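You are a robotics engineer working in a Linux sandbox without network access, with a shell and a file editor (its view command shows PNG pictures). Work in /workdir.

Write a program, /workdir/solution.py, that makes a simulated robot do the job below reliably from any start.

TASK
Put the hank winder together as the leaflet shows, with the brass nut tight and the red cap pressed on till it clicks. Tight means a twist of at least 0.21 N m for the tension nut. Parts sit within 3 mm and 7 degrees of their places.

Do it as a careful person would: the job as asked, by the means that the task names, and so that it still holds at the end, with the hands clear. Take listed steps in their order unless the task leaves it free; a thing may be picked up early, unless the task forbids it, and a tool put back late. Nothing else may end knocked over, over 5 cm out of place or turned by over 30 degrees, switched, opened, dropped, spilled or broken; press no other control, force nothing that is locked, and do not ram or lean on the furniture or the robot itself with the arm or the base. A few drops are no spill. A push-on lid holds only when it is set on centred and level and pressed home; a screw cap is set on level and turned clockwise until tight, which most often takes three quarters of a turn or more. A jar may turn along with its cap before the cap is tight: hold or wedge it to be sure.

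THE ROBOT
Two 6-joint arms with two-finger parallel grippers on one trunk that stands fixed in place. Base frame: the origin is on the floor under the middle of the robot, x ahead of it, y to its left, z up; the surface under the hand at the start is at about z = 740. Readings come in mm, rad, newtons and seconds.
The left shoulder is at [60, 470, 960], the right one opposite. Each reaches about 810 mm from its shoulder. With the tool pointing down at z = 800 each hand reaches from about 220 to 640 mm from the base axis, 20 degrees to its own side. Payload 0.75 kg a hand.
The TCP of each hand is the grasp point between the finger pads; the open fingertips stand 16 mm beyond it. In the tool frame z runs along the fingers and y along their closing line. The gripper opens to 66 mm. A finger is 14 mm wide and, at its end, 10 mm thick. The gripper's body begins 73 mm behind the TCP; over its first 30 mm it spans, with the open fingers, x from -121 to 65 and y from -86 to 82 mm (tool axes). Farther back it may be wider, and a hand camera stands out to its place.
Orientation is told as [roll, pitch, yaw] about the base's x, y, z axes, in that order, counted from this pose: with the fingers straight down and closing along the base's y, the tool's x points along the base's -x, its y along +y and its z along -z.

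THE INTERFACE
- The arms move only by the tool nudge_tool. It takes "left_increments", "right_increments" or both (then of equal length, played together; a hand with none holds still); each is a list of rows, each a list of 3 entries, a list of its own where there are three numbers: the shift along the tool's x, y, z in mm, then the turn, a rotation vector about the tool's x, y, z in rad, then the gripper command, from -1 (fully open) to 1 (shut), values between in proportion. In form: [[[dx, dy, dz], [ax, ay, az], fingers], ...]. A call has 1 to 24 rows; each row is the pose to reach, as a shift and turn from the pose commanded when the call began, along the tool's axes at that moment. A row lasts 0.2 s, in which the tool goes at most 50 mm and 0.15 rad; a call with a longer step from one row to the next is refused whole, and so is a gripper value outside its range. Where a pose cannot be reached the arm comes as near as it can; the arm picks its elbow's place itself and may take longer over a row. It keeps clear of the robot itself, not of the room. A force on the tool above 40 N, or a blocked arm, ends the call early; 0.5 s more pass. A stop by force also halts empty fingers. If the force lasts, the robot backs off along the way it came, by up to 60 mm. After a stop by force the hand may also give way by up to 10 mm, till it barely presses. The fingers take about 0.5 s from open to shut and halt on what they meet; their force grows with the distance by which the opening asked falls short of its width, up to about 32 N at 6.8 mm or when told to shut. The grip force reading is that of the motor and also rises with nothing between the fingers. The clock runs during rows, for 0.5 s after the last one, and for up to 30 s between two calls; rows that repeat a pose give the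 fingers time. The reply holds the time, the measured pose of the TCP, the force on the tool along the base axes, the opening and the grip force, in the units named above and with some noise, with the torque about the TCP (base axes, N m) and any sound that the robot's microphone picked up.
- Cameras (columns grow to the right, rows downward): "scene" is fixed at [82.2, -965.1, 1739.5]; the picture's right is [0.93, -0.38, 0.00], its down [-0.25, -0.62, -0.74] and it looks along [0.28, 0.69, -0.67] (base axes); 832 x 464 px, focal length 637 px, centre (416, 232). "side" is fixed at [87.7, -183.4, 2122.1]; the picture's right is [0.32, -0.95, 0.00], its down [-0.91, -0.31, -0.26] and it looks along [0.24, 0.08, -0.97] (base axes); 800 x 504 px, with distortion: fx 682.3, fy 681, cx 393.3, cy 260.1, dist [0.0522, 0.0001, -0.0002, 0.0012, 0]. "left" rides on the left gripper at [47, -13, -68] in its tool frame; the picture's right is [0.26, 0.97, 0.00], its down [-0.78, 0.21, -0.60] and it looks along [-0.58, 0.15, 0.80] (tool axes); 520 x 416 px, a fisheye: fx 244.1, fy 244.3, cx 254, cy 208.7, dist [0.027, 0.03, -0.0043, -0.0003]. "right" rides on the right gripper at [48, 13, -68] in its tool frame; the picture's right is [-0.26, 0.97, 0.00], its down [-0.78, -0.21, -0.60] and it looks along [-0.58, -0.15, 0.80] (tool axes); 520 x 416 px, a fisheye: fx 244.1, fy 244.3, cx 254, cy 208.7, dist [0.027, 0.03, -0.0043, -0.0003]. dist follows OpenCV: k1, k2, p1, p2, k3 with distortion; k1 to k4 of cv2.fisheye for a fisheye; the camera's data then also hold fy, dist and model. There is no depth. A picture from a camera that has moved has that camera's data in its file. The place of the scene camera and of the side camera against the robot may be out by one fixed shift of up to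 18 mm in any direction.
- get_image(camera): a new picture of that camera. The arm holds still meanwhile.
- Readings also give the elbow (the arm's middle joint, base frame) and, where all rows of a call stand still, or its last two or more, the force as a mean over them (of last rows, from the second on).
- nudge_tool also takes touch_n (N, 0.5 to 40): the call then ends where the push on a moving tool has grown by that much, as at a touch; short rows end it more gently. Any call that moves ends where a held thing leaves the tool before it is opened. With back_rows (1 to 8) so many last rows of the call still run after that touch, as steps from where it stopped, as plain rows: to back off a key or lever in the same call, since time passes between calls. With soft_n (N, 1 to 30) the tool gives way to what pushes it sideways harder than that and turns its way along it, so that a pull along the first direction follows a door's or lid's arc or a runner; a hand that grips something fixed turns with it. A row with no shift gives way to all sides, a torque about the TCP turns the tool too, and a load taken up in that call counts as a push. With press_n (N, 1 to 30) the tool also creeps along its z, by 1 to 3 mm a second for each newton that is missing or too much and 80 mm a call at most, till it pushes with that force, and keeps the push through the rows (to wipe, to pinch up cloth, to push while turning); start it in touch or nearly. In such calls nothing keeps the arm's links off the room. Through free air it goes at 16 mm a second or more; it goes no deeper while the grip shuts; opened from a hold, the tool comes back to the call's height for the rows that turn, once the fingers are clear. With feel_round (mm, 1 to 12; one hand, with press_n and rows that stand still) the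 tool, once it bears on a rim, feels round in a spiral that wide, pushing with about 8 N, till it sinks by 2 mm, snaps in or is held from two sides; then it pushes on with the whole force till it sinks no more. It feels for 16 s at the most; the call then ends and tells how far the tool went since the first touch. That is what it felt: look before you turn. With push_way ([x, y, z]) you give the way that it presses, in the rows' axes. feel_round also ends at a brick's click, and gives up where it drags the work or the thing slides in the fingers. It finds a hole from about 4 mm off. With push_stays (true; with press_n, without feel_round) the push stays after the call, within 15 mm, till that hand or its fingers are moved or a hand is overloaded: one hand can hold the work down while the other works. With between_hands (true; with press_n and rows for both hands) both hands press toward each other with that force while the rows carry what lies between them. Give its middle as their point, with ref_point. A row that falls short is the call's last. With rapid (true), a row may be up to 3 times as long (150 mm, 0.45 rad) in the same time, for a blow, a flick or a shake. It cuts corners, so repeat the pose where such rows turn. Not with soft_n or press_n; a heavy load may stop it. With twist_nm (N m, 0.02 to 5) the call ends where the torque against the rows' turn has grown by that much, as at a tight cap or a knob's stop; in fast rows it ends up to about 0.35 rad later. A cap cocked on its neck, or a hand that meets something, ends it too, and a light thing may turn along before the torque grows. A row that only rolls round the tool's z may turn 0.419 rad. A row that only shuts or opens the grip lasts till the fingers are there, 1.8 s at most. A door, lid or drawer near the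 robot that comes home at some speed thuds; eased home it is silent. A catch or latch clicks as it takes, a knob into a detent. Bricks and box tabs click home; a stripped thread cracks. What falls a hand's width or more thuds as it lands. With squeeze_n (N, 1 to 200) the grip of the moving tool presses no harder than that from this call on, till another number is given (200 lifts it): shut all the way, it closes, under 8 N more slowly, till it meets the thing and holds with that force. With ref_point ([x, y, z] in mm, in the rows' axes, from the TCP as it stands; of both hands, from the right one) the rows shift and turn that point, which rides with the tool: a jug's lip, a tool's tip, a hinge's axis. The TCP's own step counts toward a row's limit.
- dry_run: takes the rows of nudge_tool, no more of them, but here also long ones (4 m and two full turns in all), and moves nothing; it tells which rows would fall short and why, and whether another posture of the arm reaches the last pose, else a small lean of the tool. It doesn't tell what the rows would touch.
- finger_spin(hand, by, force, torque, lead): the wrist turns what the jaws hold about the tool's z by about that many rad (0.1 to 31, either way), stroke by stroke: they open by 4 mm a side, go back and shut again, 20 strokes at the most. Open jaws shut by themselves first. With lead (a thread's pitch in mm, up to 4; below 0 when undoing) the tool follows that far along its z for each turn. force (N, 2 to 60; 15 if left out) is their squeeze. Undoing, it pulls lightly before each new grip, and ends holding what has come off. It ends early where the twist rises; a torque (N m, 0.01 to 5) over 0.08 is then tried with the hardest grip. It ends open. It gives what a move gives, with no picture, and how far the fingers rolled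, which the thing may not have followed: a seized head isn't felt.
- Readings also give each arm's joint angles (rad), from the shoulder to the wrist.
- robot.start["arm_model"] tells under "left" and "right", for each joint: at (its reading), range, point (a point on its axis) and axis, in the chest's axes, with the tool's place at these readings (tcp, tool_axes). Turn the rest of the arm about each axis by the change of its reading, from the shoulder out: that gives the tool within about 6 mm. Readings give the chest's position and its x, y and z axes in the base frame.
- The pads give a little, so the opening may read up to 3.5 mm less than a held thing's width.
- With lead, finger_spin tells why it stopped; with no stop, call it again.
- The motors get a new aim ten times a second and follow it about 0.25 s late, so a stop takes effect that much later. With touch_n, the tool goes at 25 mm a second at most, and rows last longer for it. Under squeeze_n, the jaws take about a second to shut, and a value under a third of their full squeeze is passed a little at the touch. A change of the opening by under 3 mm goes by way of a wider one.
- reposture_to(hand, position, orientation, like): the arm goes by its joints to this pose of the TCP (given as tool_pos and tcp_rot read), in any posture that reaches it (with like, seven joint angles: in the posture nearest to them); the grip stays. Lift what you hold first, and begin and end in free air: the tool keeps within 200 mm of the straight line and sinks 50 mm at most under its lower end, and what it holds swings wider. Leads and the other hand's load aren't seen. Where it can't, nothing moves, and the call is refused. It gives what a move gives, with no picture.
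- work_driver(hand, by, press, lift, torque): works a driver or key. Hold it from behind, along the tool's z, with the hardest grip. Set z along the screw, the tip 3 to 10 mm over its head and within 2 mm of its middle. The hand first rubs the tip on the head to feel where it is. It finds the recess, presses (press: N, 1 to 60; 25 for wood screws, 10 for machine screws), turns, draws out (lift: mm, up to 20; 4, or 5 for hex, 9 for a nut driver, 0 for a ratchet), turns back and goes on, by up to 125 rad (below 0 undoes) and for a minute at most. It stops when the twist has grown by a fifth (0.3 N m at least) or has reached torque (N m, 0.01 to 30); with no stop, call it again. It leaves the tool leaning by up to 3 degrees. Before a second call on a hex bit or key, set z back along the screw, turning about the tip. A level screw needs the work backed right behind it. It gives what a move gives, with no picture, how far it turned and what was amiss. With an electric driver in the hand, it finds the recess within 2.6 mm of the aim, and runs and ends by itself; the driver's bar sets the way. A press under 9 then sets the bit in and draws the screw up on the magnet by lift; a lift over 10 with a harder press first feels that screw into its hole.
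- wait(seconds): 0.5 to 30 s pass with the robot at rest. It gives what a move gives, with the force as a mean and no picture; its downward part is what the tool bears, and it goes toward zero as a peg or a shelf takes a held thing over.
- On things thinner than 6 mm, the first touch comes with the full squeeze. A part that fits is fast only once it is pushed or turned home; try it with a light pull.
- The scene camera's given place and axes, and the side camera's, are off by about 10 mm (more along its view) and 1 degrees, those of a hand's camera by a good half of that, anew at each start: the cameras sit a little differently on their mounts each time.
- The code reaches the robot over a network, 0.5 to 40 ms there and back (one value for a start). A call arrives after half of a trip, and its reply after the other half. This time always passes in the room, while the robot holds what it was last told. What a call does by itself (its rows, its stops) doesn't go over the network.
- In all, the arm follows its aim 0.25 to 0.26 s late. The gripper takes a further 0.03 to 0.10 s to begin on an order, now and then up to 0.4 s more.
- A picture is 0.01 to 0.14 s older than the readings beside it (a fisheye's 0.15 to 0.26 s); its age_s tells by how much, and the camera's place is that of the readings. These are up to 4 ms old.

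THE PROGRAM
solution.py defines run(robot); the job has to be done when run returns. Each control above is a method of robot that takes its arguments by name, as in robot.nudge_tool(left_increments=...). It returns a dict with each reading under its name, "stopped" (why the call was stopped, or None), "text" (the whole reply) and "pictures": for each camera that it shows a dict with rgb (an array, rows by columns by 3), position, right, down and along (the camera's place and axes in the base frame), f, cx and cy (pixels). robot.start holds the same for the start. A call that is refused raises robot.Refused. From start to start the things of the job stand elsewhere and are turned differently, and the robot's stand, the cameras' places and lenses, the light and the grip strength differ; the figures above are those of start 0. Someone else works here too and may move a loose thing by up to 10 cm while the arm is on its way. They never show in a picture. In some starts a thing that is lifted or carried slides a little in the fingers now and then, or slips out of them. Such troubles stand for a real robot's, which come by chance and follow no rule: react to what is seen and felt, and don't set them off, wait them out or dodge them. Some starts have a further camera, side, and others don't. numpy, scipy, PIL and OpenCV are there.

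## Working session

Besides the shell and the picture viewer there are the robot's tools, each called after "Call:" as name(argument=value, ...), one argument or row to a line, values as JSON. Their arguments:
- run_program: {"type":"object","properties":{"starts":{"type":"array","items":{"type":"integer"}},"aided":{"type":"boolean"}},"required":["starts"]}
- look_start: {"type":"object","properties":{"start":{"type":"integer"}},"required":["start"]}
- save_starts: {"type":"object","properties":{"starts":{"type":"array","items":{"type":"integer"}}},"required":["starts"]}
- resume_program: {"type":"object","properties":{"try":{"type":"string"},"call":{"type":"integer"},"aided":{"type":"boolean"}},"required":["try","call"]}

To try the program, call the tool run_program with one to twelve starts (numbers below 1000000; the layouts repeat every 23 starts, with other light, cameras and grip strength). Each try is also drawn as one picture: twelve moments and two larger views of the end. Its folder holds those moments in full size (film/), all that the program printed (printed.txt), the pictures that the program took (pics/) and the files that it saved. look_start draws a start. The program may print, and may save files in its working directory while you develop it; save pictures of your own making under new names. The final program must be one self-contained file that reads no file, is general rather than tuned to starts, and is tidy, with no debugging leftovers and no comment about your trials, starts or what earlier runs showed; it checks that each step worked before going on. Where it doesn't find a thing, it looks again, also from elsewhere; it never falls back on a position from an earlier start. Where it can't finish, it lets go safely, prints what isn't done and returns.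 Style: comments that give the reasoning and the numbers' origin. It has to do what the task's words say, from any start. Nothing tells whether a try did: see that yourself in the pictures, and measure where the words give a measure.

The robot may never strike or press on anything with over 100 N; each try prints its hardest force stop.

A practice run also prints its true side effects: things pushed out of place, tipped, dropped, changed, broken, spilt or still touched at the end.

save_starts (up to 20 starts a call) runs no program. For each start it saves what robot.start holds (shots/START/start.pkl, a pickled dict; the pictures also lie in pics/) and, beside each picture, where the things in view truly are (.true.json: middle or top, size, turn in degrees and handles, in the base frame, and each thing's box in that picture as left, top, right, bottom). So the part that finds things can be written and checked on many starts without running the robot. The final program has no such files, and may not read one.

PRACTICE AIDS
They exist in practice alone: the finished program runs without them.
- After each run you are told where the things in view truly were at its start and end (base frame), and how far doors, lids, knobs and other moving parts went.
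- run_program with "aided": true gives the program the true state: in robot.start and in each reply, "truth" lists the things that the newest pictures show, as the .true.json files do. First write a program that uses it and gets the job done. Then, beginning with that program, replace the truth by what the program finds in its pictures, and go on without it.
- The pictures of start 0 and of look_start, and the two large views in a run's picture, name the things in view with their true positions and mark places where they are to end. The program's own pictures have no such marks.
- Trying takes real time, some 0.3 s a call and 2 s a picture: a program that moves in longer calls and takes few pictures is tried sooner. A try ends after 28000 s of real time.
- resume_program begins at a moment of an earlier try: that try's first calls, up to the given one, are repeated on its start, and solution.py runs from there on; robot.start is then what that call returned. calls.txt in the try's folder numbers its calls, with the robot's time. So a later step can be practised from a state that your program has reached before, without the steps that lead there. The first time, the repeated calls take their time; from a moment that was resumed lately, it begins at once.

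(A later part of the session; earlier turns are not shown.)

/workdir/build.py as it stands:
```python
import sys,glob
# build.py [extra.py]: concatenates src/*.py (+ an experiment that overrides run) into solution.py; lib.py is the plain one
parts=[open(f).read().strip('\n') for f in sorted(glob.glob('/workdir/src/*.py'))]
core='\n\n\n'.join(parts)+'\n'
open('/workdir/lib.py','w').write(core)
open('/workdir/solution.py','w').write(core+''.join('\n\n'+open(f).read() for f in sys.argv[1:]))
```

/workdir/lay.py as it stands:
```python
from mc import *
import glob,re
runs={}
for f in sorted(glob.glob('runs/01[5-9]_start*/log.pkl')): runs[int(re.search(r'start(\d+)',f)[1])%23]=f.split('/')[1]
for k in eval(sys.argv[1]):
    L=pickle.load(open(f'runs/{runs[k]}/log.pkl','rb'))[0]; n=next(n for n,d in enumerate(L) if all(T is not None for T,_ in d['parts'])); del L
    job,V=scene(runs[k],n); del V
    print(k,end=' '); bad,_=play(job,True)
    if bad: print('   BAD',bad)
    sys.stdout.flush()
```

```bash
cd /workdir; sed -n 1,270p src/h_task.py
```

```text
# ------------------------------------------------------------------------------------------------ taking and leaving

class Handler(Worker):
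    """Picks loose parts up and sets them down."""

    nut_tight = False

    def seat_of(self, part):
        """Each part rests on the one before it; the pegs go into the winding arm wherever that points."""
        shape, base, arm = part.shape, self.room.base, self.part(ARM)
        if shape is PEG:
            x = PEG_HOLE if part is self.part(PEG) else -PEG_HOLE
            T = arm.pose if arm.fitted else self.seat_of(arm).pose
            return Seat(T @ at((x, 0, ARM.height - PIN_LENGTH)) @ spins(PEG), PIN_LENGTH)
        tip, stack = next((tip, stack) for tip, stack in STACKS if shape in stack)
        z = BASE_TOP + sum(below.height for below in stack[:stack.index(shape)])
        z += NUT_THREAD if shape is NUT and not self.nut_tight else 0
        return Seat(base @ pose((shape is ARM) * 90 * DEG * Z, (tip[0], tip[1], z)) @ spins(shape), tip[2] - z)

    def part(self, shape):
        return next(part for part in self.room.parts if part.shape is shape)

    def planner(self, part):
        return Planner(self.room, self.hands, part, self.seat_of(part))

    def in_the_way(self, part):
        """The loose part that keeps this one from being moved, and the places that it has to keep away from.

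        The others are thought away, nearest first, until there is a way.
        """
        shoulder = min(SHOULDER.values(), key=lambda place: norm(place - part.middle))
        behind = part.middle + 70 * unit((shoulder - part.middle) * (1, 1, 0))
        others = sorted(self.room.loose(besides=part), key=lambda other: norm(other.middle - behind))
        poses = [other.pose for other in others]
        try:
            for other in others:
                other.pose = None
                move = self.planner(part).plan()
                if move:
                    return other, [behind, place_of(move.seat.pose)]
        finally:
            for other, T in zip(others, poses):
                other.pose = T
        part.lose(part.middle)
        raise Trouble(f"no way to take hold of it at {part.last_seen.round()}")

    def above(self, part, tool, height):
        """The tool pose drawn back until the fingertips are height over the top of the part."""
        top = apply(part.pose, part.shape.solid)[:, 2].max()
        return at(max(top + height - apply(tool, TIPS)[2], height) * way_out(tool)) @ tool

    def lookout(self, part, tool):
        """The tool pose drawn back until the part can be seen whole, and the wide open gripper clears its neighbours."""
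        poses = np.array([self.above(part, tool, height) for height in range(24, 90, 6)])
        gaps = self.room.heights().widened(6).gap(poses, np.vstack([BODY, gripper_fingers(OPEN)]))
        return poses[np.minimum(gaps, 5).argmax()]

    def approach(self, part, away_from=()):
        """Bring a hand above the part and look; give the move that takes it from where it is seen to be."""
        move = self.planner(part).plan(None, away_from)
        for _ in range(3):
            if move is None:
                break
            hand, before = move.hand, part.pose
            self.travel(hand, self.lookout(part, move.tool))
            self.notice(self.look(hand), part)
            # The tool follows the part's middle and tilt, but not the meaningless spin of a round one.
            shift = aligned(part.shape, part.pose, before) @ inv(before)
            move.tool = shift @ move.tool
            cost = Space(self.room, part).costs(hand, move.tool[None], move.grasp.opening, picking=True)
            if norm(turn_of(shift)) < 8 * DEG and cost < np.inf:
                break
            move = self.planner(part).plan(hand, away_from)
        return move

    def notice(self, view, part):
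        """Check that the part, and those round it, are still where they were.

        One picture may show little of a part, above all of polished steel, so in doubt it looks from other sides.
        """
        doubted = [other for other in self.room.loose(besides=part) if self.room.gone(other, view)]
        doubted += [] if self.confirm(part, view) else [part]
        for other in doubted:
            other.lose(other.middle)
        if doubted:
            self.search(doubted, doubted[-1].last_seen)
        moved = [other for other in doubted if other.pose is None or norm(other.middle - other.last_seen) > 8]
        if moved:
            raise Trouble("not where it was: " + ", ".join(other.shape.name for other in moved))

    def straddle(self, part, move):
        """Bring the open fingers down on either side of the part."""
        hand, out = move.hand, way_out(move.tool)
        ready, close = self.above(part, move.tool, 8), at(7 * out) @ move.tool
        if norm(hand.miss(ready, BITE)[:2]) > 12 or angle(hand.tool[:3, 1], ready[:3, 1]) > 10 * DEG:
            self.travel(hand, self.lookout(part, move.tool))
        hand.opening = move.grasp.opening
        hand.go(ready)
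        hand.settle(ready, BITE, 1.5)
        if hand.lower(close, BITE, 15, out) < 4:
            hand.steer(at(-2.5 * out) @ close, BITE, True)
        hand.lower(move.tool, BITE, 3, out)
        miss = hand.miss(move.tool, BITE)
        if miss[2] > 4 or norm(miss[:2]) > 4:
            hand.go(self.lookout(part, hand.tool))
            raise Trouble("the fingers are held up")

    def take(self, part, move):
        hand, shape = move.hand, part.shape
        part.failed.append(move.tool)  # until it is lifted
        self.straddle(part, move)
        hand.grip(0, squeeze_n=200)
        self.calibration.loosen(BOARD, 0.7)
        # The opening reads about 1 mm less than the width held.
        if not move.grasp.width - 4 < hand.width < (2 * shape.radius if shape.round else move.grasp.width) + 2:
            width = hand.width
            hand.grip(min(max(move.grasp.opening, width + 10), OPEN))
            hand.go(self.lookout(part, hand.tool))
            part.lose(part.middle)
            raise Trouble(f"the fingers closed to {width} mm, not to its {move.grasp.width} mm")
        hand.load, part.pose = Load(part, move.grasp, move.tool), None
        hand.go(at(30 * Z) @ hand.tool, 7)  # straight up, out of any cup or holder
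        part.failed.clear()

    def drag(self, part):
        """Draw a part that no grasp reaches nearer, with the shut fingers on it. False if there is no way to."""
        move = self.planner(part).pull()
        if move:
            self.travel(move.hand, self.lookout(part, move.tool))
            self.notice(self.look(move.hand), part)
            move = self.planner(part).pull()
        if move is None:
            return False
        hand, pressed = move.hand, at(-5 * Z) @ move.tool  # with 5 to 10 N; the pads hold better than the table does
        self.travel(hand, self.lookout(part, move.tool))
        hand.grip(0, squeeze_n=10)
        hand.settle(at(8 * Z) @ move.tool, TIPS, 1)
        hand.lower(pressed, TIPS, 3)
        hand.play(hand.line(move.seat.pose @ inv(part.pose) @ pressed, 5, pressed), pressing=True)
        hand.go(at(30 * Z) @ hand.tool)
        hand.grip(OPEN)
        part.lose(apply(move.seat.pose, part.shape.middle))
        return True

    def measure(self, load, view):
        """A part's pose in the fingers, or None. They centre it and line it up, but it may slide or tilt between them.

        One picture tells depth and tilt poorly, so a pose far from the last one has to fit clearly better.
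        """
        def fit(xs, zs, tilts, shift, tilt):
            x, z, tilts = grid(xs, zs, tilts).T
            guesses = at(BITE + np.c_[x, 0 * x, z]) @ about(Y, tilts * DEG) @ at(-BITE) @ load.pose
            return Fit(load.part.shape, [view], view.tool @ guesses, (4, 3, 2, 1.2, 0.8),
                       (shift, 0.5, shift, 0.015, tilt, 0.015), view.tool)

        best = fit((0, 2, -2), (0, 2, -2), [0], 1.5, 0.025)
        if best.quality < 0.6:
            far = fit(range(-14, 15, 7), range(-7, 22, 7), range(-75, 76, 15), 6, 0.3)
            best = far if far.score > 1.25 * max(best.score, 0) + 3 else best
        return aligned(load.part.shape, inv(view.tool) @ best.pose, load.pose) if best.good else None

    def hover(self, hand, seat):
        """Carry the load to above its seat and measure it there. Gives the pose in which it is to be let go."""
        load = hand.load
        for attempt in range(4):
            tools = at(3 * Z) @ seat.poses @ load.tool
            costs = Space(self.room, load.part).costs(hand, tools, load.opening, seat.depth + 20, near=True)
            if costs.min() == np.inf:
                raise Trouble("as it lies in the fingers, it cannot be put there")
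            before, choice = load.pose, costs.argmin()
            self.travel(hand, at((seat.depth + 20) * Z) @ tools[choice])
            view = self.look_at_base(hand, 0.7) if seat.final else self.look(hand)
            seen = self.measure(load, view)
            load.pose = before if seen is None else seen
            if seat.final:
                if BASE not in view.edges and attempt == 0:
                    self.find_plates()
                    seen = None
                elif load.part.shape is PEG:
                    self.follow_arm([view])
                seat = self.seat_of(load.part)
            if seen is not None and norm(turn_of(seen @ inv(before))) < 5 * DEG:
                break
        return seat.poses[choice]

    def follow_arm(self, views):
        """The fitted winding arm is free to turn on its spindle. False if the pictures do not show where it points."""
        arm = self.part(ARM)
        guesses = np.concatenate([[arm.pose], self.seat_of(arm).pose @ about(Z, np.arange(-90, 90, 5) * DEG)])
        fit = Fit(BAR, views, guesses, (4, 3, 2, 1.2, 0.8), (0.3, 0.3, 0.1, 0.001, 0.001, 0.2))
        seen = fit.quality > 0.33 and fit.edges > 15  # by its edges alone, as cap and pegs hide much of its blue
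        if seen:
            arm.pose = aligned(ARM, fit.pose, arm.pose)
        for part in self.room.parts:
            if part.shape is PEG and part.fitted:
                part.pose = self.seat_of(part).pose
        return seen

    def let_go(self, hand):
        load, hand.load = hand.load, None
        load.part.pose, load.part.views = hand.tool @ load.pose, []
        hand.grip(load.opening)
        hand.go(self.lookout(load.part, hand.tool), 9)
        hand.grip(OPEN)

    def set_down(self, hand, seat):
        """A part that is pressed on the board drags it along, and standing pegs topple. Heights are good to 1.5 mm,
        so a squat part is let go 2 mm up; only a tall one is taken down till it touches."""
        load = hand.load
        tool, height = self.hover(hand, seat) @ load.tool, -1.5 if load.part.shape in (PEG, GUIDE) else 2
        hand.go(at(11 * Z) @ tool)
        if hand.lower(at(height * Z) @ tool, BITE, 2.5) + height > 7:
            hand.go(at(30 * Z) @ hand.tool)
            raise Trouble("something lies on the spot where it was to be set down")
        self.let_go(hand)
        self.notice(self.look(hand), load.part)

    def put_aside(self, hand):
        """After trouble: set down what the hand still holds, on a free spot or else where it came from."""
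        tried = []
        for last in (False, False, True):
            load = hand.load
            if not hand.holding:
                break
            try:
                move = Move() if last else self.planner(load.part).relay([Move(0, hand, load)], Move(), tried)
                tried += [place_of(move.seat.pose)] if move.seat else []
                self.set_down(hand, move.seat or Seat(load.origin[None]))
            except Trouble as trouble:
                print(f"Setting the {load.part.shape.name} aside: {trouble}.")
        if hand.holding:
            bottom = apply(hand.tool @ hand.load.pose, hand.load.part.shape.solid)[:, 2].min()
            hand.lower(at((TABLE - bottom) * Z) @ hand.tool, BITE, 4)
            self.let_go(hand)
        if hand.load:  # it has slipped out, somewhere near here
            hand.load.part.lose(np.r_[place_of(hand.tool)[:2], BOARD_TOP])
            hand.load = None
            hand.grip(OPEN)


# ------------------------------------------------------------------------------------------------ the job

# A part goes on if it is within about 1.5 mm. Where it does not, these offsets are tried, with a picture before each ring.
TAPS = [np.vstack([0 * X, radius * spokes(count, 0.3 * count)]) for radius, count in ((1.4, 6), (2.8, 9), (4.2, 13))]
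STROKE = 2.7  # how far the wrist rolls to either side
NUT_TWIST = 0.21  # N m, as the task asks
ARM_PLAY = 1.3 * DEG  # the pegs are 65 mm out on the winding arm, so this puts them 1.5 mm off their places


class Assembler(Handler):
    def seated(self, part, T):
        """Whether a measured pose is the seat's, as far as a picture tells. A part on its spindle cannot be off sideways,
        and one that has missed it or hangs on its tip is 5 mm or more too high."""
        seat = self.seat_of(part).pose
        error = inv(seat) @ aligned(part.shape, T, seat)
        return norm(error[:2, 3]) < 5.5 and -6 < error[2, 3] < 5 and angle(axis_of(error), Z) < 12 * DEG

    def enter(self, hand, tool, depth, offsets):
        """Tap until the part sinks over its spindle or into its hole. Gives the tool pose that then has it seated."""
        mouth, probe = place_of(hand.load.pose), min(depth + 2, 9)
        for offset in offsets:
            entry = at(offset + depth * Z) @ tool
            if hand.miss(entry, mouth)[2] < 10:
                hand.go(at(15 * Z) @ entry)
            hand.settle(at(6 * Z) @ entry, mouth, 0.35)
            # The heights are good to about 2 mm, and a chamfer takes up 1 mm more.
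            if hand.lower(at(-probe * Z) @ entry, mouth, 2.5) < probe - min(depth - 2.2, 6):
                return at(hand.miss(entry, mouth) * (1, 1, 0) + offset) @ tool
        return None
```

```bash
cd /workdir; sed -n 271,540p src/h_task.py
```

```text
    def insert(self, hand):
        """Bring the load to its seat, and see that it is there and has not just slid or tilted in the fingers."""
        load = hand.load
        # A tap beside a peg's hole turns the winding arm a little, so there it looks before each one.
        for offsets in np.vstack(TAPS[:2])[:, None] if load.part.shape is PEG else TAPS:
            seat = self.seat_of(load.part)
            target = self.hover(hand, seat)
            tool = self.enter(hand, target @ load.tool, seat.depth, offsets)
            if tool is not None:
                mouth = place_of(load.pose)
                if seat.depth > 25 and hand.lower(at(7 * Z) @ tool, mouth, 12) < 7:
                    hand.steer(at(4 * Z) @ tool, mouth, True)
                hand.lower(tool, mouth, 3)
                if load.part.shape is CAP:
                    self.press(hand, tool, mouth)
                    if self.cap_holds:
                        return
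                seen = self.measure(load, self.look_at_base(hand, 1.5))
                load.pose = load.pose if seen is None else seen
                if self.seated(load.part, hand.tool @ load.pose):
                    return
            hand.go(at(15 * Z) @ hand.tool, 5)
            self.calibration.loosen(BASE, 2)
        raise Trouble("it does not go on")

    @property
    def cap_holds(self):
        """It snaps as it goes home, and pops if it comes off again."""
        return [sound for sound in self.sounds if sound in ("snap", "click", "pop")][-1:] in (["snap"], ["click"])

    def press(self, hand, tool, point):
        """Push harder and harder until the cap is heard; that takes about 10 N, and 14 mm make up to 30 N."""
        for depth in np.arange(2, 15, 2):
            if self.cap_holds or not hand.steer(at(-depth * Z) @ tool, point, True, pressing=True):
                break
        hand.play([hand.q] * 2, pressing=True)

    def press_with_fingertips(self, cap):
        hand = self.right
        tools = self.seat_of(cap).poses @ at(CAP.height * Z) @ POINTING_DOWN @ at(-TIPS)
        tool = tools[Space(self.room, cap).costs(hand, tools, 0).argmin()]
        self.travel(hand, at(30 * Z) @ tool)
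        hand.grip(0, squeeze_n=10)
        hand.settle(at(8 * Z) @ tool, TIPS, 1)
        hand.lower(tool, TIPS, 3)
        self.press(hand, tool, TIPS)
        hand.go(at(30 * Z) @ tool)
        hand.grip(OPEN)

    def screw_down(self, nut):
        """Turn the nut clockwise stroke by stroke; it runs freely for some six turns of 1.25 mm."""
        hand, (_, _, width, _, _) = self.right, HOLDS[NUT][0]
        # At this height the fingertips stay 6 mm clear of the cone, and the nut's rim is on the broad part of the pads.
        tools = self.seat_of(nut).poses @ at((17.5 - (not self.nut_tight) * NUT_THREAD) * Z) @ POINTING_DOWN
        tool = tools[abs(hand.joints_for(tools)[:, 5] + STROKE - 0.2).argmin()]
        self.travel(hand, self.above(nut, tool, 24))
        self.look_at_base(hand, 0.7)
        centre = np.r_[place_of(self.seat_of(nut).pose)[:2], tool[2, 3]]
        hand.opening = width + 14
        free, stiff = [0.05], False  # the twists of free strokes; the wrist's own friction reads as about that much
        for _ in range(20):
            # Once the nut stops, the pads roll along it and take the hand up to 10 mm aside; so it centres anew.
            hand.settle(frame(hand.tool[:3, 0], -Z, centre), 11 * Z, 1.5)
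            hand.roll(-STROKE - hand.q[5], 0.4)
            hand.settle(frame(hand.tool[:3, 0], -Z, centre), 11 * Z, 0.7)
            hand.grip(0, squeeze_n=200 if stiff else 9)
            if abs(hand.width - width) > 4:
                break
            if stiff:
                twist = self.tighten(hand) - np.clip(np.median(free), 0, 0.1)
                self.nut_tight, stiff = twist > 1.3 * NUT_TWIST, twist > 0.3 * NUT_TWIST
            else:
                # Under this light grip the pads slip at about 0.15 N m, so the stop on twist may not come.
                stiff = not hand.roll(2 * STROKE, 0.35, twist_nm=0.15) or self.twist(hand) > 0.17
                free += [] if stiff else [self.twist(hand)]
            if self.nut_tight or hand.width < width - 10:
                break
            hand.grip(width + 14)
        hand.grip(min(hand.width, width) + 14)
        hand.go(self.above(nut, hand.tool, 24), 9)
        hand.grip(OPEN)
        view = self.check_base(hand)
        if self.nut_tight and not self.seen_seated(nut, [view]):
            self.nut_tight = False
            raise Trouble("the nut has jammed before it is down on the cone")

    def twist(self, hand):
        """The clockwise twist that the hand gives, with the wrist's own friction in it."""
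        return hand.reading[hand.side + "_torque"][2]

    def tighten(self, hand):
        """Go on in small steps with the full grip, until the twist is well over what is asked, or does not come, or
        the nut begins to leave the pads. Gives the twist; one reading is off by up to 0.1 N m, so five are averaged."""
        twists, width = [0.0] * 5, hand.width
        for step in range(30):
            hand.roll(0.02, 0.03)
            twists.append(self.twist(hand))
            twist = np.mean(twists[-5:])
            if twist > 1.8 * NUT_TWIST or step > 8 and twist < 0.5 * NUT_TWIST or hand.width < width - 1.5:
                break
        return twist

    def seen_seated(self, part, views):
        """Whether the part is seen in its seat. Before it says no, it looks from two more sides."""
        shape, views = part.shape, list(views)
        for more in (True, True, False):
            if shape is PEG:
                self.follow_arm(views)
            seat = self.seat_of(part).pose
            guesses = np.concatenate([at(height * Z) @ slid(shape, seat) for height in (0, 7, 14)])
            fit = Fit(shape, views, guesses, (4, 3, 2, 1.2), (2, 2, 3, 0.1, 0.1, 0.2))
            if fit.good and self.seated(part, fit.pose):
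                return True
            if more:
                views += filter(None, [self.look_at(apply(seat, shape.middle), 90, views)])
        return False

    def search_winder(self, part):
        """A part that is nowhere on the table may have come to rest on its spindle or beside it."""
        seat, views = self.seat_of(part), []
        for _ in range(3):
            views += filter(None, [self.look_at(place_of(seat.pose) + seat.depth * Z, 120, views)])
        guesses = [at(np.outer(np.arange(0, seat.depth + 8, 7), Z)) @ seat.pose]
        guesses += [resting_poses(part.shape, place_of(seat.pose) + offset) for offset in 18 * spokes(5)]
        fit = Fit(part.shape, views, np.concatenate(guesses))
        if fit.good and fit.quality > 0.42:
            part.pose, part.views = fit.pose, views

    def locate(self, part):
        for _ in range(2):
            if part.pose is None:
                self.search([part], part.last_seen)
            if part.pose is None:
                self.search_winder(part)
        return part.pose is not None

    def fit_on(self, hand):
        part = hand.load.part
        self.insert(hand)
        self.let_go(hand)
        view = self.check_base(hand)
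        if not self.seen_seated(part, [view]):
            part.lose(part.middle)
            raise Trouble("it is not seen in its place")
        part.pose, part.fitted = self.seat_of(part).pose, True
        if part.shape is ARM:
            self.follow_arm([view])

    def install(self, part):
        """Find the part, take it, if need be by way of a free spot, and put it on; after trouble, begin again."""
        for _ in range(12):
            try:
                if not self.locate(part):
                    break
                if self.seated(part, part.pose):
                    part.pose, part.fitted = self.seat_of(part).pose, True
                    return
                moving, move = part, self.approach(part)
                if move is None and part.shape is ARM and self.drag(part):
                    continue
                if move is None:
                    moving, places = self.in_the_way(part)
                    move = self.approach(moving, places)
                if move is None:
                    raise Trouble(f"the {moving.shape.name} is in its way")
                self.take(moving, move)
                if not move.seat.final:
                    self.set_down(move.hand, move.seat)
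                    continue
                self.fit_on(move.hand)
                return
            except Trouble as trouble:
                print(f"The {part.shape.name}: {trouble}.")
                for hand in self.hands:
                    self.put_aside(hand)
                self.find_plates()
        raise Trouble(f"the {part.shape.name} could not be {'found' if part.pose is None else 'put on'}")

    def make_fast(self):
        """Tighten the nut and press the cap home, once they are on; a push on the winding arm can lever the cap off again."""
        for _ in range(3):
            try:
                if self.part(NUT).fitted and not self.nut_tight:
                    self.screw_down(self.part(NUT))
                if self.part(CAP).fitted and not self.cap_holds:
                    self.press_with_fingertips(self.part(CAP))
            except Trouble as trouble:
                print(f"Making the nut and the cap fast: {trouble}.")

    def arm_turn(self):
        """How far the fitted winding arm is turned out of line with the base."""
        seat = self.seat_of(self.part(ARM)).pose
        return turn_of(inv(seat) @ self.part(ARM).pose)[2]

    def straighten(self):
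        """Shut the fingers on an end of the winding arm where that should be, which turns it into line.

        The open fingers take in 10 degrees at a time. What one go has missed by, the next one allows for.
        """
        arm, bias = self.part(ARM), 0
        grasps = [[Grasp(ARM, (x, 9, OPEN, 0, 0), lean * DEG) for lean in (0, 15, -15)] for x in (70, -70)]
        for _ in range(12):
            aim = np.clip(0, self.arm_turn() - 10 * DEG, self.arm_turn() + 10 * DEG)
            moves = self.planner(arm).picks(self.seat_of(arm).pose @ about(Z, aim - bias), grasps)
            if abs(self.arm_turn()) < ARM_PLAY or not moves:
                break
            hand, tool = moves[0].hand, moves[0].tool
            self.travel(hand, self.lookout(arm, tool))
            self.straddle(arm, moves[0])
            hand.settle(tool, BITE, 0.3)
            for force in (12, 20):  # the fingers may halt at the first touch
                hand.grip(0, squeeze_n=force)
            hand.grip(OPEN)
            hand.go(at(75 * Z) @ tool)
            if not self.follow_arm([self.check_base(hand)]):
                break
            bias += 0.6 * np.clip(self.arm_turn() - aim, -2 * DEG, 2 * DEG) * (aim == 0)

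    def inspect(self):
        """Look at the whole winder from two sides and put right what has shifted. False if it has to look again."""
        views = []
        self.calibration.loosen(BASE, 2)
        for _ in range(2):
            views += filter(None, [self.look_at(apply(self.room.base, np.array([0, -10, 800.0])), 130, views)])
        self.room.map_fixtures()
        arm_seen = self.follow_arm(views)
        # The nut and the cap keep the parts under them in place.
        missing = [part for part in self.room.parts if part.shape in (GUIDE, CAP, PEG) and not self.seen_seated(part, views)]
        for part in missing:
            part.lose(part.middle)
        if missing or not arm_seen:
            return False
        if abs(self.arm_turn()) > ARM_PLAY + 0.3 * DEG:  # two looks differ by about that much
            self.straighten()
            return False
        return True

    def assemble(self):
        self.survey()
        for _ in range(4):
            for part in self.room.parts:
                if not part.fitted:
                    self.install(part)
                    self.make_fast()
            if self.inspect():
                break
            self.make_fast()
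        else:
            raise Trouble("the last check of the winder keeps failing")
        if not self.nut_tight or not self.cap_holds:
            raise Trouble("the cap has not clicked" if self.nut_tight else "the nut has not come tight")


def run(robot):
    job = Assembler(robot)
    try:
        job.assemble()
        print("The winder is put together.")
    except Trouble as trouble:
        missing = [part.shape.name for part in job.room.parts if not part.fitted]
        print(f"Not done: {trouble}. Not on the winder: {', '.join(missing) or 'nothing'}.")
    for hand in job.hands:
        try:
            job.rest(hand)
        except Trouble as trouble:
            print(f"The {hand.side} hand is not back at rest: {trouble}.")
```

```bash
cd /workdir; python build.py dbg.py && python -c "import lib" && timeout 550 python lay.py "range(0,23)" 2>&1 | tail -30
```

```text
0 asher:l0(2.5)>356,-5/0 r5(0.1) | spool:r-50(5.5)>420,-117/0 r0(0.0) | cone:r0(0.0) | nut:l-20(2.3)>348,-5/0 r0(0.0) | guide:r-15(0.9) | bush:l0(2.0)>348,-5/0 r0(0.0) | g arm:l-30(4.4)>420,-109/0 r0(0.1) | d cap:r-10(0.4) | peg:r0(0.0) | peg:l0(2.0)>348,2/0 r0(0.0)
1 asher:r5(0.3) | spool:l-45(3.9)>344,-145/0 r0(0.0) | cone:l-20(3.3)>344,14/8 r0(0.0) | nut:l0(2.0)>344,6/0 r0(0.0) | guide:r40(3.4)>344,-49/0 r0(0.0) | bush:l50(5.0)>416,-41/8 r0(0.0) | g arm:l-5(2.6)>408,6/0 r-10(0.5) | d cap:l-25(2.8)>400,-25/0 r0(0.0) | peg:r-15(1.0) | peg:l0(2.0)>352,6/0 r0(0.0)
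2 asher:r5(0.6) | spool:l-20(2.3)>431,-44/0 r0(0.0) | cone:r30(4.8)>343,-124/0 r0(0.0) | nut:r-20(1.5) | guide:r45(4.0)>359,-44/0 r0(0.0) | bush:l0(2.0)>359,3/0 r0(0.0) | g arm:l-20(3.2)>343,-140/0 r0(0.1) | d cap:r-15(1.2) | peg:l-20(2.3)>359,-44/0 r0(0.0) | peg:l0(2.0)>359,3/0 r0(0.0)
3 asher:r5(0.2) | spool:l-15(2.2)>355,-87/0 r0(0.0) | cone:l-40(5.8)>363,-119/0 r0(0.0) | nut:l0(2.0)>363,-7/0 r0(0.0) | guide:l-35(3.2)>363,-111/0 r0(0.0) | bush:l-70(14.5)>363,0/16 r0(0.0) | g arm:l-25(3.1)>363,-119/0 r0(0.1) | d cap:r-10(0.6) | peg:r-35(3.3)>395,-15/0 r0(0.0) | peg:r-20(1.5)
4 asher:r5(0.1) | spool:l-15(2.2)>418,-32/0 r0(0.0) | cone:l-15(2.8)>346,15/0 r0(0.0) | nut:l5(2.0)>346,7/0 r0(0.0) | guide:r40(3.5)>346,-48/0 r0(0.0) | bush:r50(4.9)>346,-48/8 r0(0.0) | g arm:PULLl[-19.   6.   0.](3.6,0s) r-40(5.5)>346,-208/0 r0(0.1) | d cap:l-10(2.1)>346,-48/0 r0(0.0) | peg:r10(1.0) | peg:l-30(2.6)>410,-40/0 r0(0.0)
5 asher:l0(2.5)>351,1/0 r5(0.1) | spool:r-25(2.5) | cone:l0(2.0)>351,-6/0 r0(0.0) | nut:r0(0.0) | guide:r-15(0.9) | bush:r50(5.1)>351,-38/8 r0(0.0) | g arm:r-15(2.4) | d cap:r-125(13.8)>351,65/90 l45(4.6)>351,9/8 r0(0.0) | peg:l-35(2.9)>439,-70/0 r0(0.0) | peg:r0(0.0)
6 asher:r-15(2.2) | spool:l-50(5.2)>453,-54/0 r-5(0.1) | cone:l0(2.5)>389,-14/8 r0(0.0) | nut:l-10(2.1)>389,-38/0 r0(0.0) | guide:r-50(5.0)>397,-38/0 r0(0.0) | bush:l-20(2.3)>397,-38/0 r0(0.0) | g arm:l-35(4.4)>397,-198/0 r0(0.1) | d cap:r45(4.4)>389,-46/8 r0(0.0) | peg:l-15(2.2)>389,-46/0 r0(0.0) | peg:l-15(2.2)>389,-46/0 r0(0.0)
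7 asher:r5(0.3) | spool:l-15(2.2)>414,-36/0 r0(0.0) | cone:l-45(5.5)>414,-44/8 r0(0.0) | nut:l-10(2.1)>358,-52/0 r0(0.0) | guide:r40(3.4)>342,-28/0 r0(0.0) | bush:r-5(0.1) | g arm:l-25(4.3)>414,-4/0 r-5(0.1) | d cap:r-5(0.3) | peg:r0(0.0) | peg:l0(2.0)>342,-4/0 r0(0.0)
8 asher:r45(6.6)>346,-154/8 r5(0.1) | spool:l-35(3.1)>418,-50/0 r0(0.0) | cone:r0(0.0) | nut:r5(2.1) | guide:r-10(0.5) | bush:r0(0.0) | g arm:r-20(3.2) | d cap:r55(5.1)>338,-82/16 r0(0.0) | peg:r-10(0.4) | peg:l0(2.0)>338,-2/0 r0(0.0)
9 asher:r-15(2.4) | spool:l-5(2.4)>343,-32/0 r-5(0.1) | cone:l-30(5.7)>343,-88/0 r-5(0.7) | nut:l50(5.4)>343,39/16 r-5(0.1) | guide:l-30(2.8)>351,-72/0 r0(0.0) | bush:l-5(2.0)>343,-32/0 r0(0.0) | g arm:l-20(4.1)>343,-112/0 r0(0.1) | d cap:l40(4.4)>343,-32/8 r0(0.0) | peg:l-5(2.0)>343,-32/0 r0(0.0) | peg:l-20(2.3)>343,-32/0 r0(0.0)
10 asher:l0(2.6)>303,31/0 r5(0.1) | spool:l-25(2.5)>415,-32/0 r0(0.0) | cone:[peg]l-5(2.0)>295,31/0 l-15(3.2)>423,-32/0 r0(0.0) | nut:r0(0.0) | guide:r-5(0.1) | bush:r-15(1.1) | g arm:r-10(2.4) | d cap:l-5(2.0)>383,-24/0 r0(0.0) | peg:r0(0.0) | peg:r0(0.0)
11 asher:r5(0.1) | spool:l-35(3.0)>467,-81/0 r0(0.0) | cone:r-15(1.9) | nut:r5(0.1) | guide:r-10(0.9) | bush:r15(2.3) | g arm:r-20(2.2) | d cap:r25(3.1) | peg:r0(0.0) | peg:l-20(2.3)>339,-57/0 r0(0.0)
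12 asher:r5(0.2) | spool:l-20(2.4)>440,-54/0 r0(0.0) | cone:r10(1.5) | nut:l0(2.0)>376,1/0 r0(0.0) | guide:r40(4.0)>376,-54/0 r0(0.0) | bush:l-25(2.6)>376,-38/0 r0(0.0) | g arm:r0(0.1) | d cap:l0(2.0)>368,1/0 r0(0.0) | peg:r-20(1.5) | peg:l0(2.0)>368,1/0 r0(0.0)
13 asher:l-5(2.9)>402,-4/0 r5(0.2) | spool:l-15(2.2)>418,-36/0 r0(0.0) | cone:r-15(1.9) | nut:r0(0.0) | guide:r35(3.2)>338,-148/0 r0(0.0) | bush:l50(5.0)>410,-52/8 r0(0.0) | g arm:l-25(4.8)>338,-148/0 r0(0.1) | d cap:r-5(0.1) | peg:l35(3.1)>338,11/0 r0(0.0) | peg:l-25(2.4)>410,-36/0 r0(0.0)
14 asher:l0(3.3)>351,42/0 r-5(0.6) | spool:l-5(2.5)>367,-29/0 r-5(0.2) | cone:l-15(4.0)>343,-69/0 r-5(0.7) | nut:r-5(0.1) | guide:l-25(2.5)>351,-69/0 r0(0.0) | bush:l0(2.0)>343,-29/0 r0(0.0) | g arm:l-10(2.3)>351,-69/0 r0(0.1) | d cap:l-150(12.3)>343,34/105 l55(6.1)>343,34/16 r-5(0.1) | peg:l-15(2.2)>343,-29/0 r0(0.0) | peg:l0(2.0)>375,2/0 r0(0.0)
15 asher:r5(0.1) | spool:l-5(2.0)>341,3/0 r0(0.0) | cone:l0(2.0)>293,35/0 r0(0.0) | nut:r-25(2.4) | guide:r-5(0.1) | bush:r0(0.0) | g arm:l-5(2.2)>349,-28/0 r0(0.1) | d cap:l-15(2.2)>349,-12/0 r0(0.0) | peg:r-20(1.6) | peg:r0(0.0)
16 asher:r5(0.3) | spool:l-25(2.8)>459,-48/0 r-5(0.1) | cone:l-15(2.9)>419,-40/0 r0(0.0) | nut:r-40(4.3)>411,-40/0 r0(0.0) | guide:r-35(3.2)>411,-40/0 r0(0.0) | bush:r20(1.7) | g arm:l-35(5.1)>363,-216/0 r0(0.1) | d cap:l-15(2.2)>411,-40/0 r0(0.0) | peg:l-10(2.1)>363,-48/0 r0(0.0) | peg:r-15(0.8)
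17 asher:r15(2.3) | spool:l0(2.1)>367,3/0 r0(0.0) | cone:l-5(2.6)>359,-4/0 r0(0.0) | nut:l0(2.0)>359,-4/0 r0(0.0) | guide:l-30(2.8)>295,-76/0 r0(0.0) | bush:l-15(2.2)>335,-12/0 r0(0.0) | g arm:l-20(2.9)>303,-116/0 r0(0.1) | d cap:r-15(0.9) | peg:l0(2.0)>351,-4/0 r0(0.0) | peg:l0(2.0)>351,-4/0 r0(0.0)
18 asher:r-15(2.1) | spool:l-5(2.8)>422,26/0 r-10(0.8) | cone:r0(0.0) | nut:l0(2.0)>342,10/0 r0(0.0) | guide:r40(3.3)>342,-61/0 r0(0.0) | bush:l-15(2.2)>342,-45/0 r0(0.0) | g arm:l5(3.8)>406,10/0 r-10(0.5) | d cap:l-15(2.2)>342,-61/0 r0(0.0) | peg:l-15(2.2)>342,-61/0 r0(0.0) | peg:l-5(2.0)>342,10/0 r0(0.0)
19 asher:r-10(1.5) | spool:l-15(2.2)>360,7/0 r0(0.0) | cone:l0(2.0)>368,0/0 r0(0.0) | nut:l-30(2.8)>296,-120/0 r0(0.0) | guide:l-20(2.3)>360,0/0 r0(0.0) | bush:r0(0.0) | g arm:l0(2.5)>360,55/0 r-10(0.4) | d cap:r-10(0.4) | peg:l5(2.0)>312,-8/0 r0(0.0) | peg:l-10(2.1)>352,0/0 r0(0.0)
20 asher:l0(2.5)>356,4/0 r5(0.1) | spool:l-15(2.3)>420,-43/0 r0(0.0) | cone:r-35(6.5)>348,12/0 r0(0.0) | nut:l0(2.0)>348,4/0 r0(0.0) | guide:r-30(2.7)>348,4/0 r0(0.0) | bush:l0(2.0)>356,4/0 r0(0.0) | g arm:l-20(3.2)>412,4/0 r-10(0.5) | d cap:l-35(3.2)>412,-43/0 r0(0.0) | peg:l-20(2.4)>348,4/0 r0(0.0) | peg:l0(2.0)>348,4/0 r0(0.0)
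21 asher:r5(0.7) | spool:l-10(2.6)>418,-16/0 r-5(0.1) | cone:l0(2.3)>346,15/0 r0(0.0) | nut:l10(2.6)>346,7/0 r0(0.0) | guide:r-35(3.1)>346,0/0 r0(0.0) | bush:r-15(1.5) | g arm:PULLl[ -8. 160.   0.](2.8,2s) l-35(5.1)>410,7/0 r-10(0.5) | d cap:r0(0.0) | peg:r-10(0.4) | peg:r0(0.0)
22 asher:r5(0.2) | spool:l-30(2.8)>411,-103/0 r0(0.0) | cone:l0(2.0)>347,16/0 r0(0.0) | nut:r0(0.0) | guide:r20(2.0) | bush:l50(5.0)>387,-47/8 r0(0.0) | g arm:l-15(2.7)>419,-39/0 r0(0.1) | d cap:r-15(1.6) | peg:l-125(18.5)>355,40/90 l-50(4.4)>347,0/0 r0(0.0) | peg:r-45(4.8)>347,0/0 r0(0.0)
```

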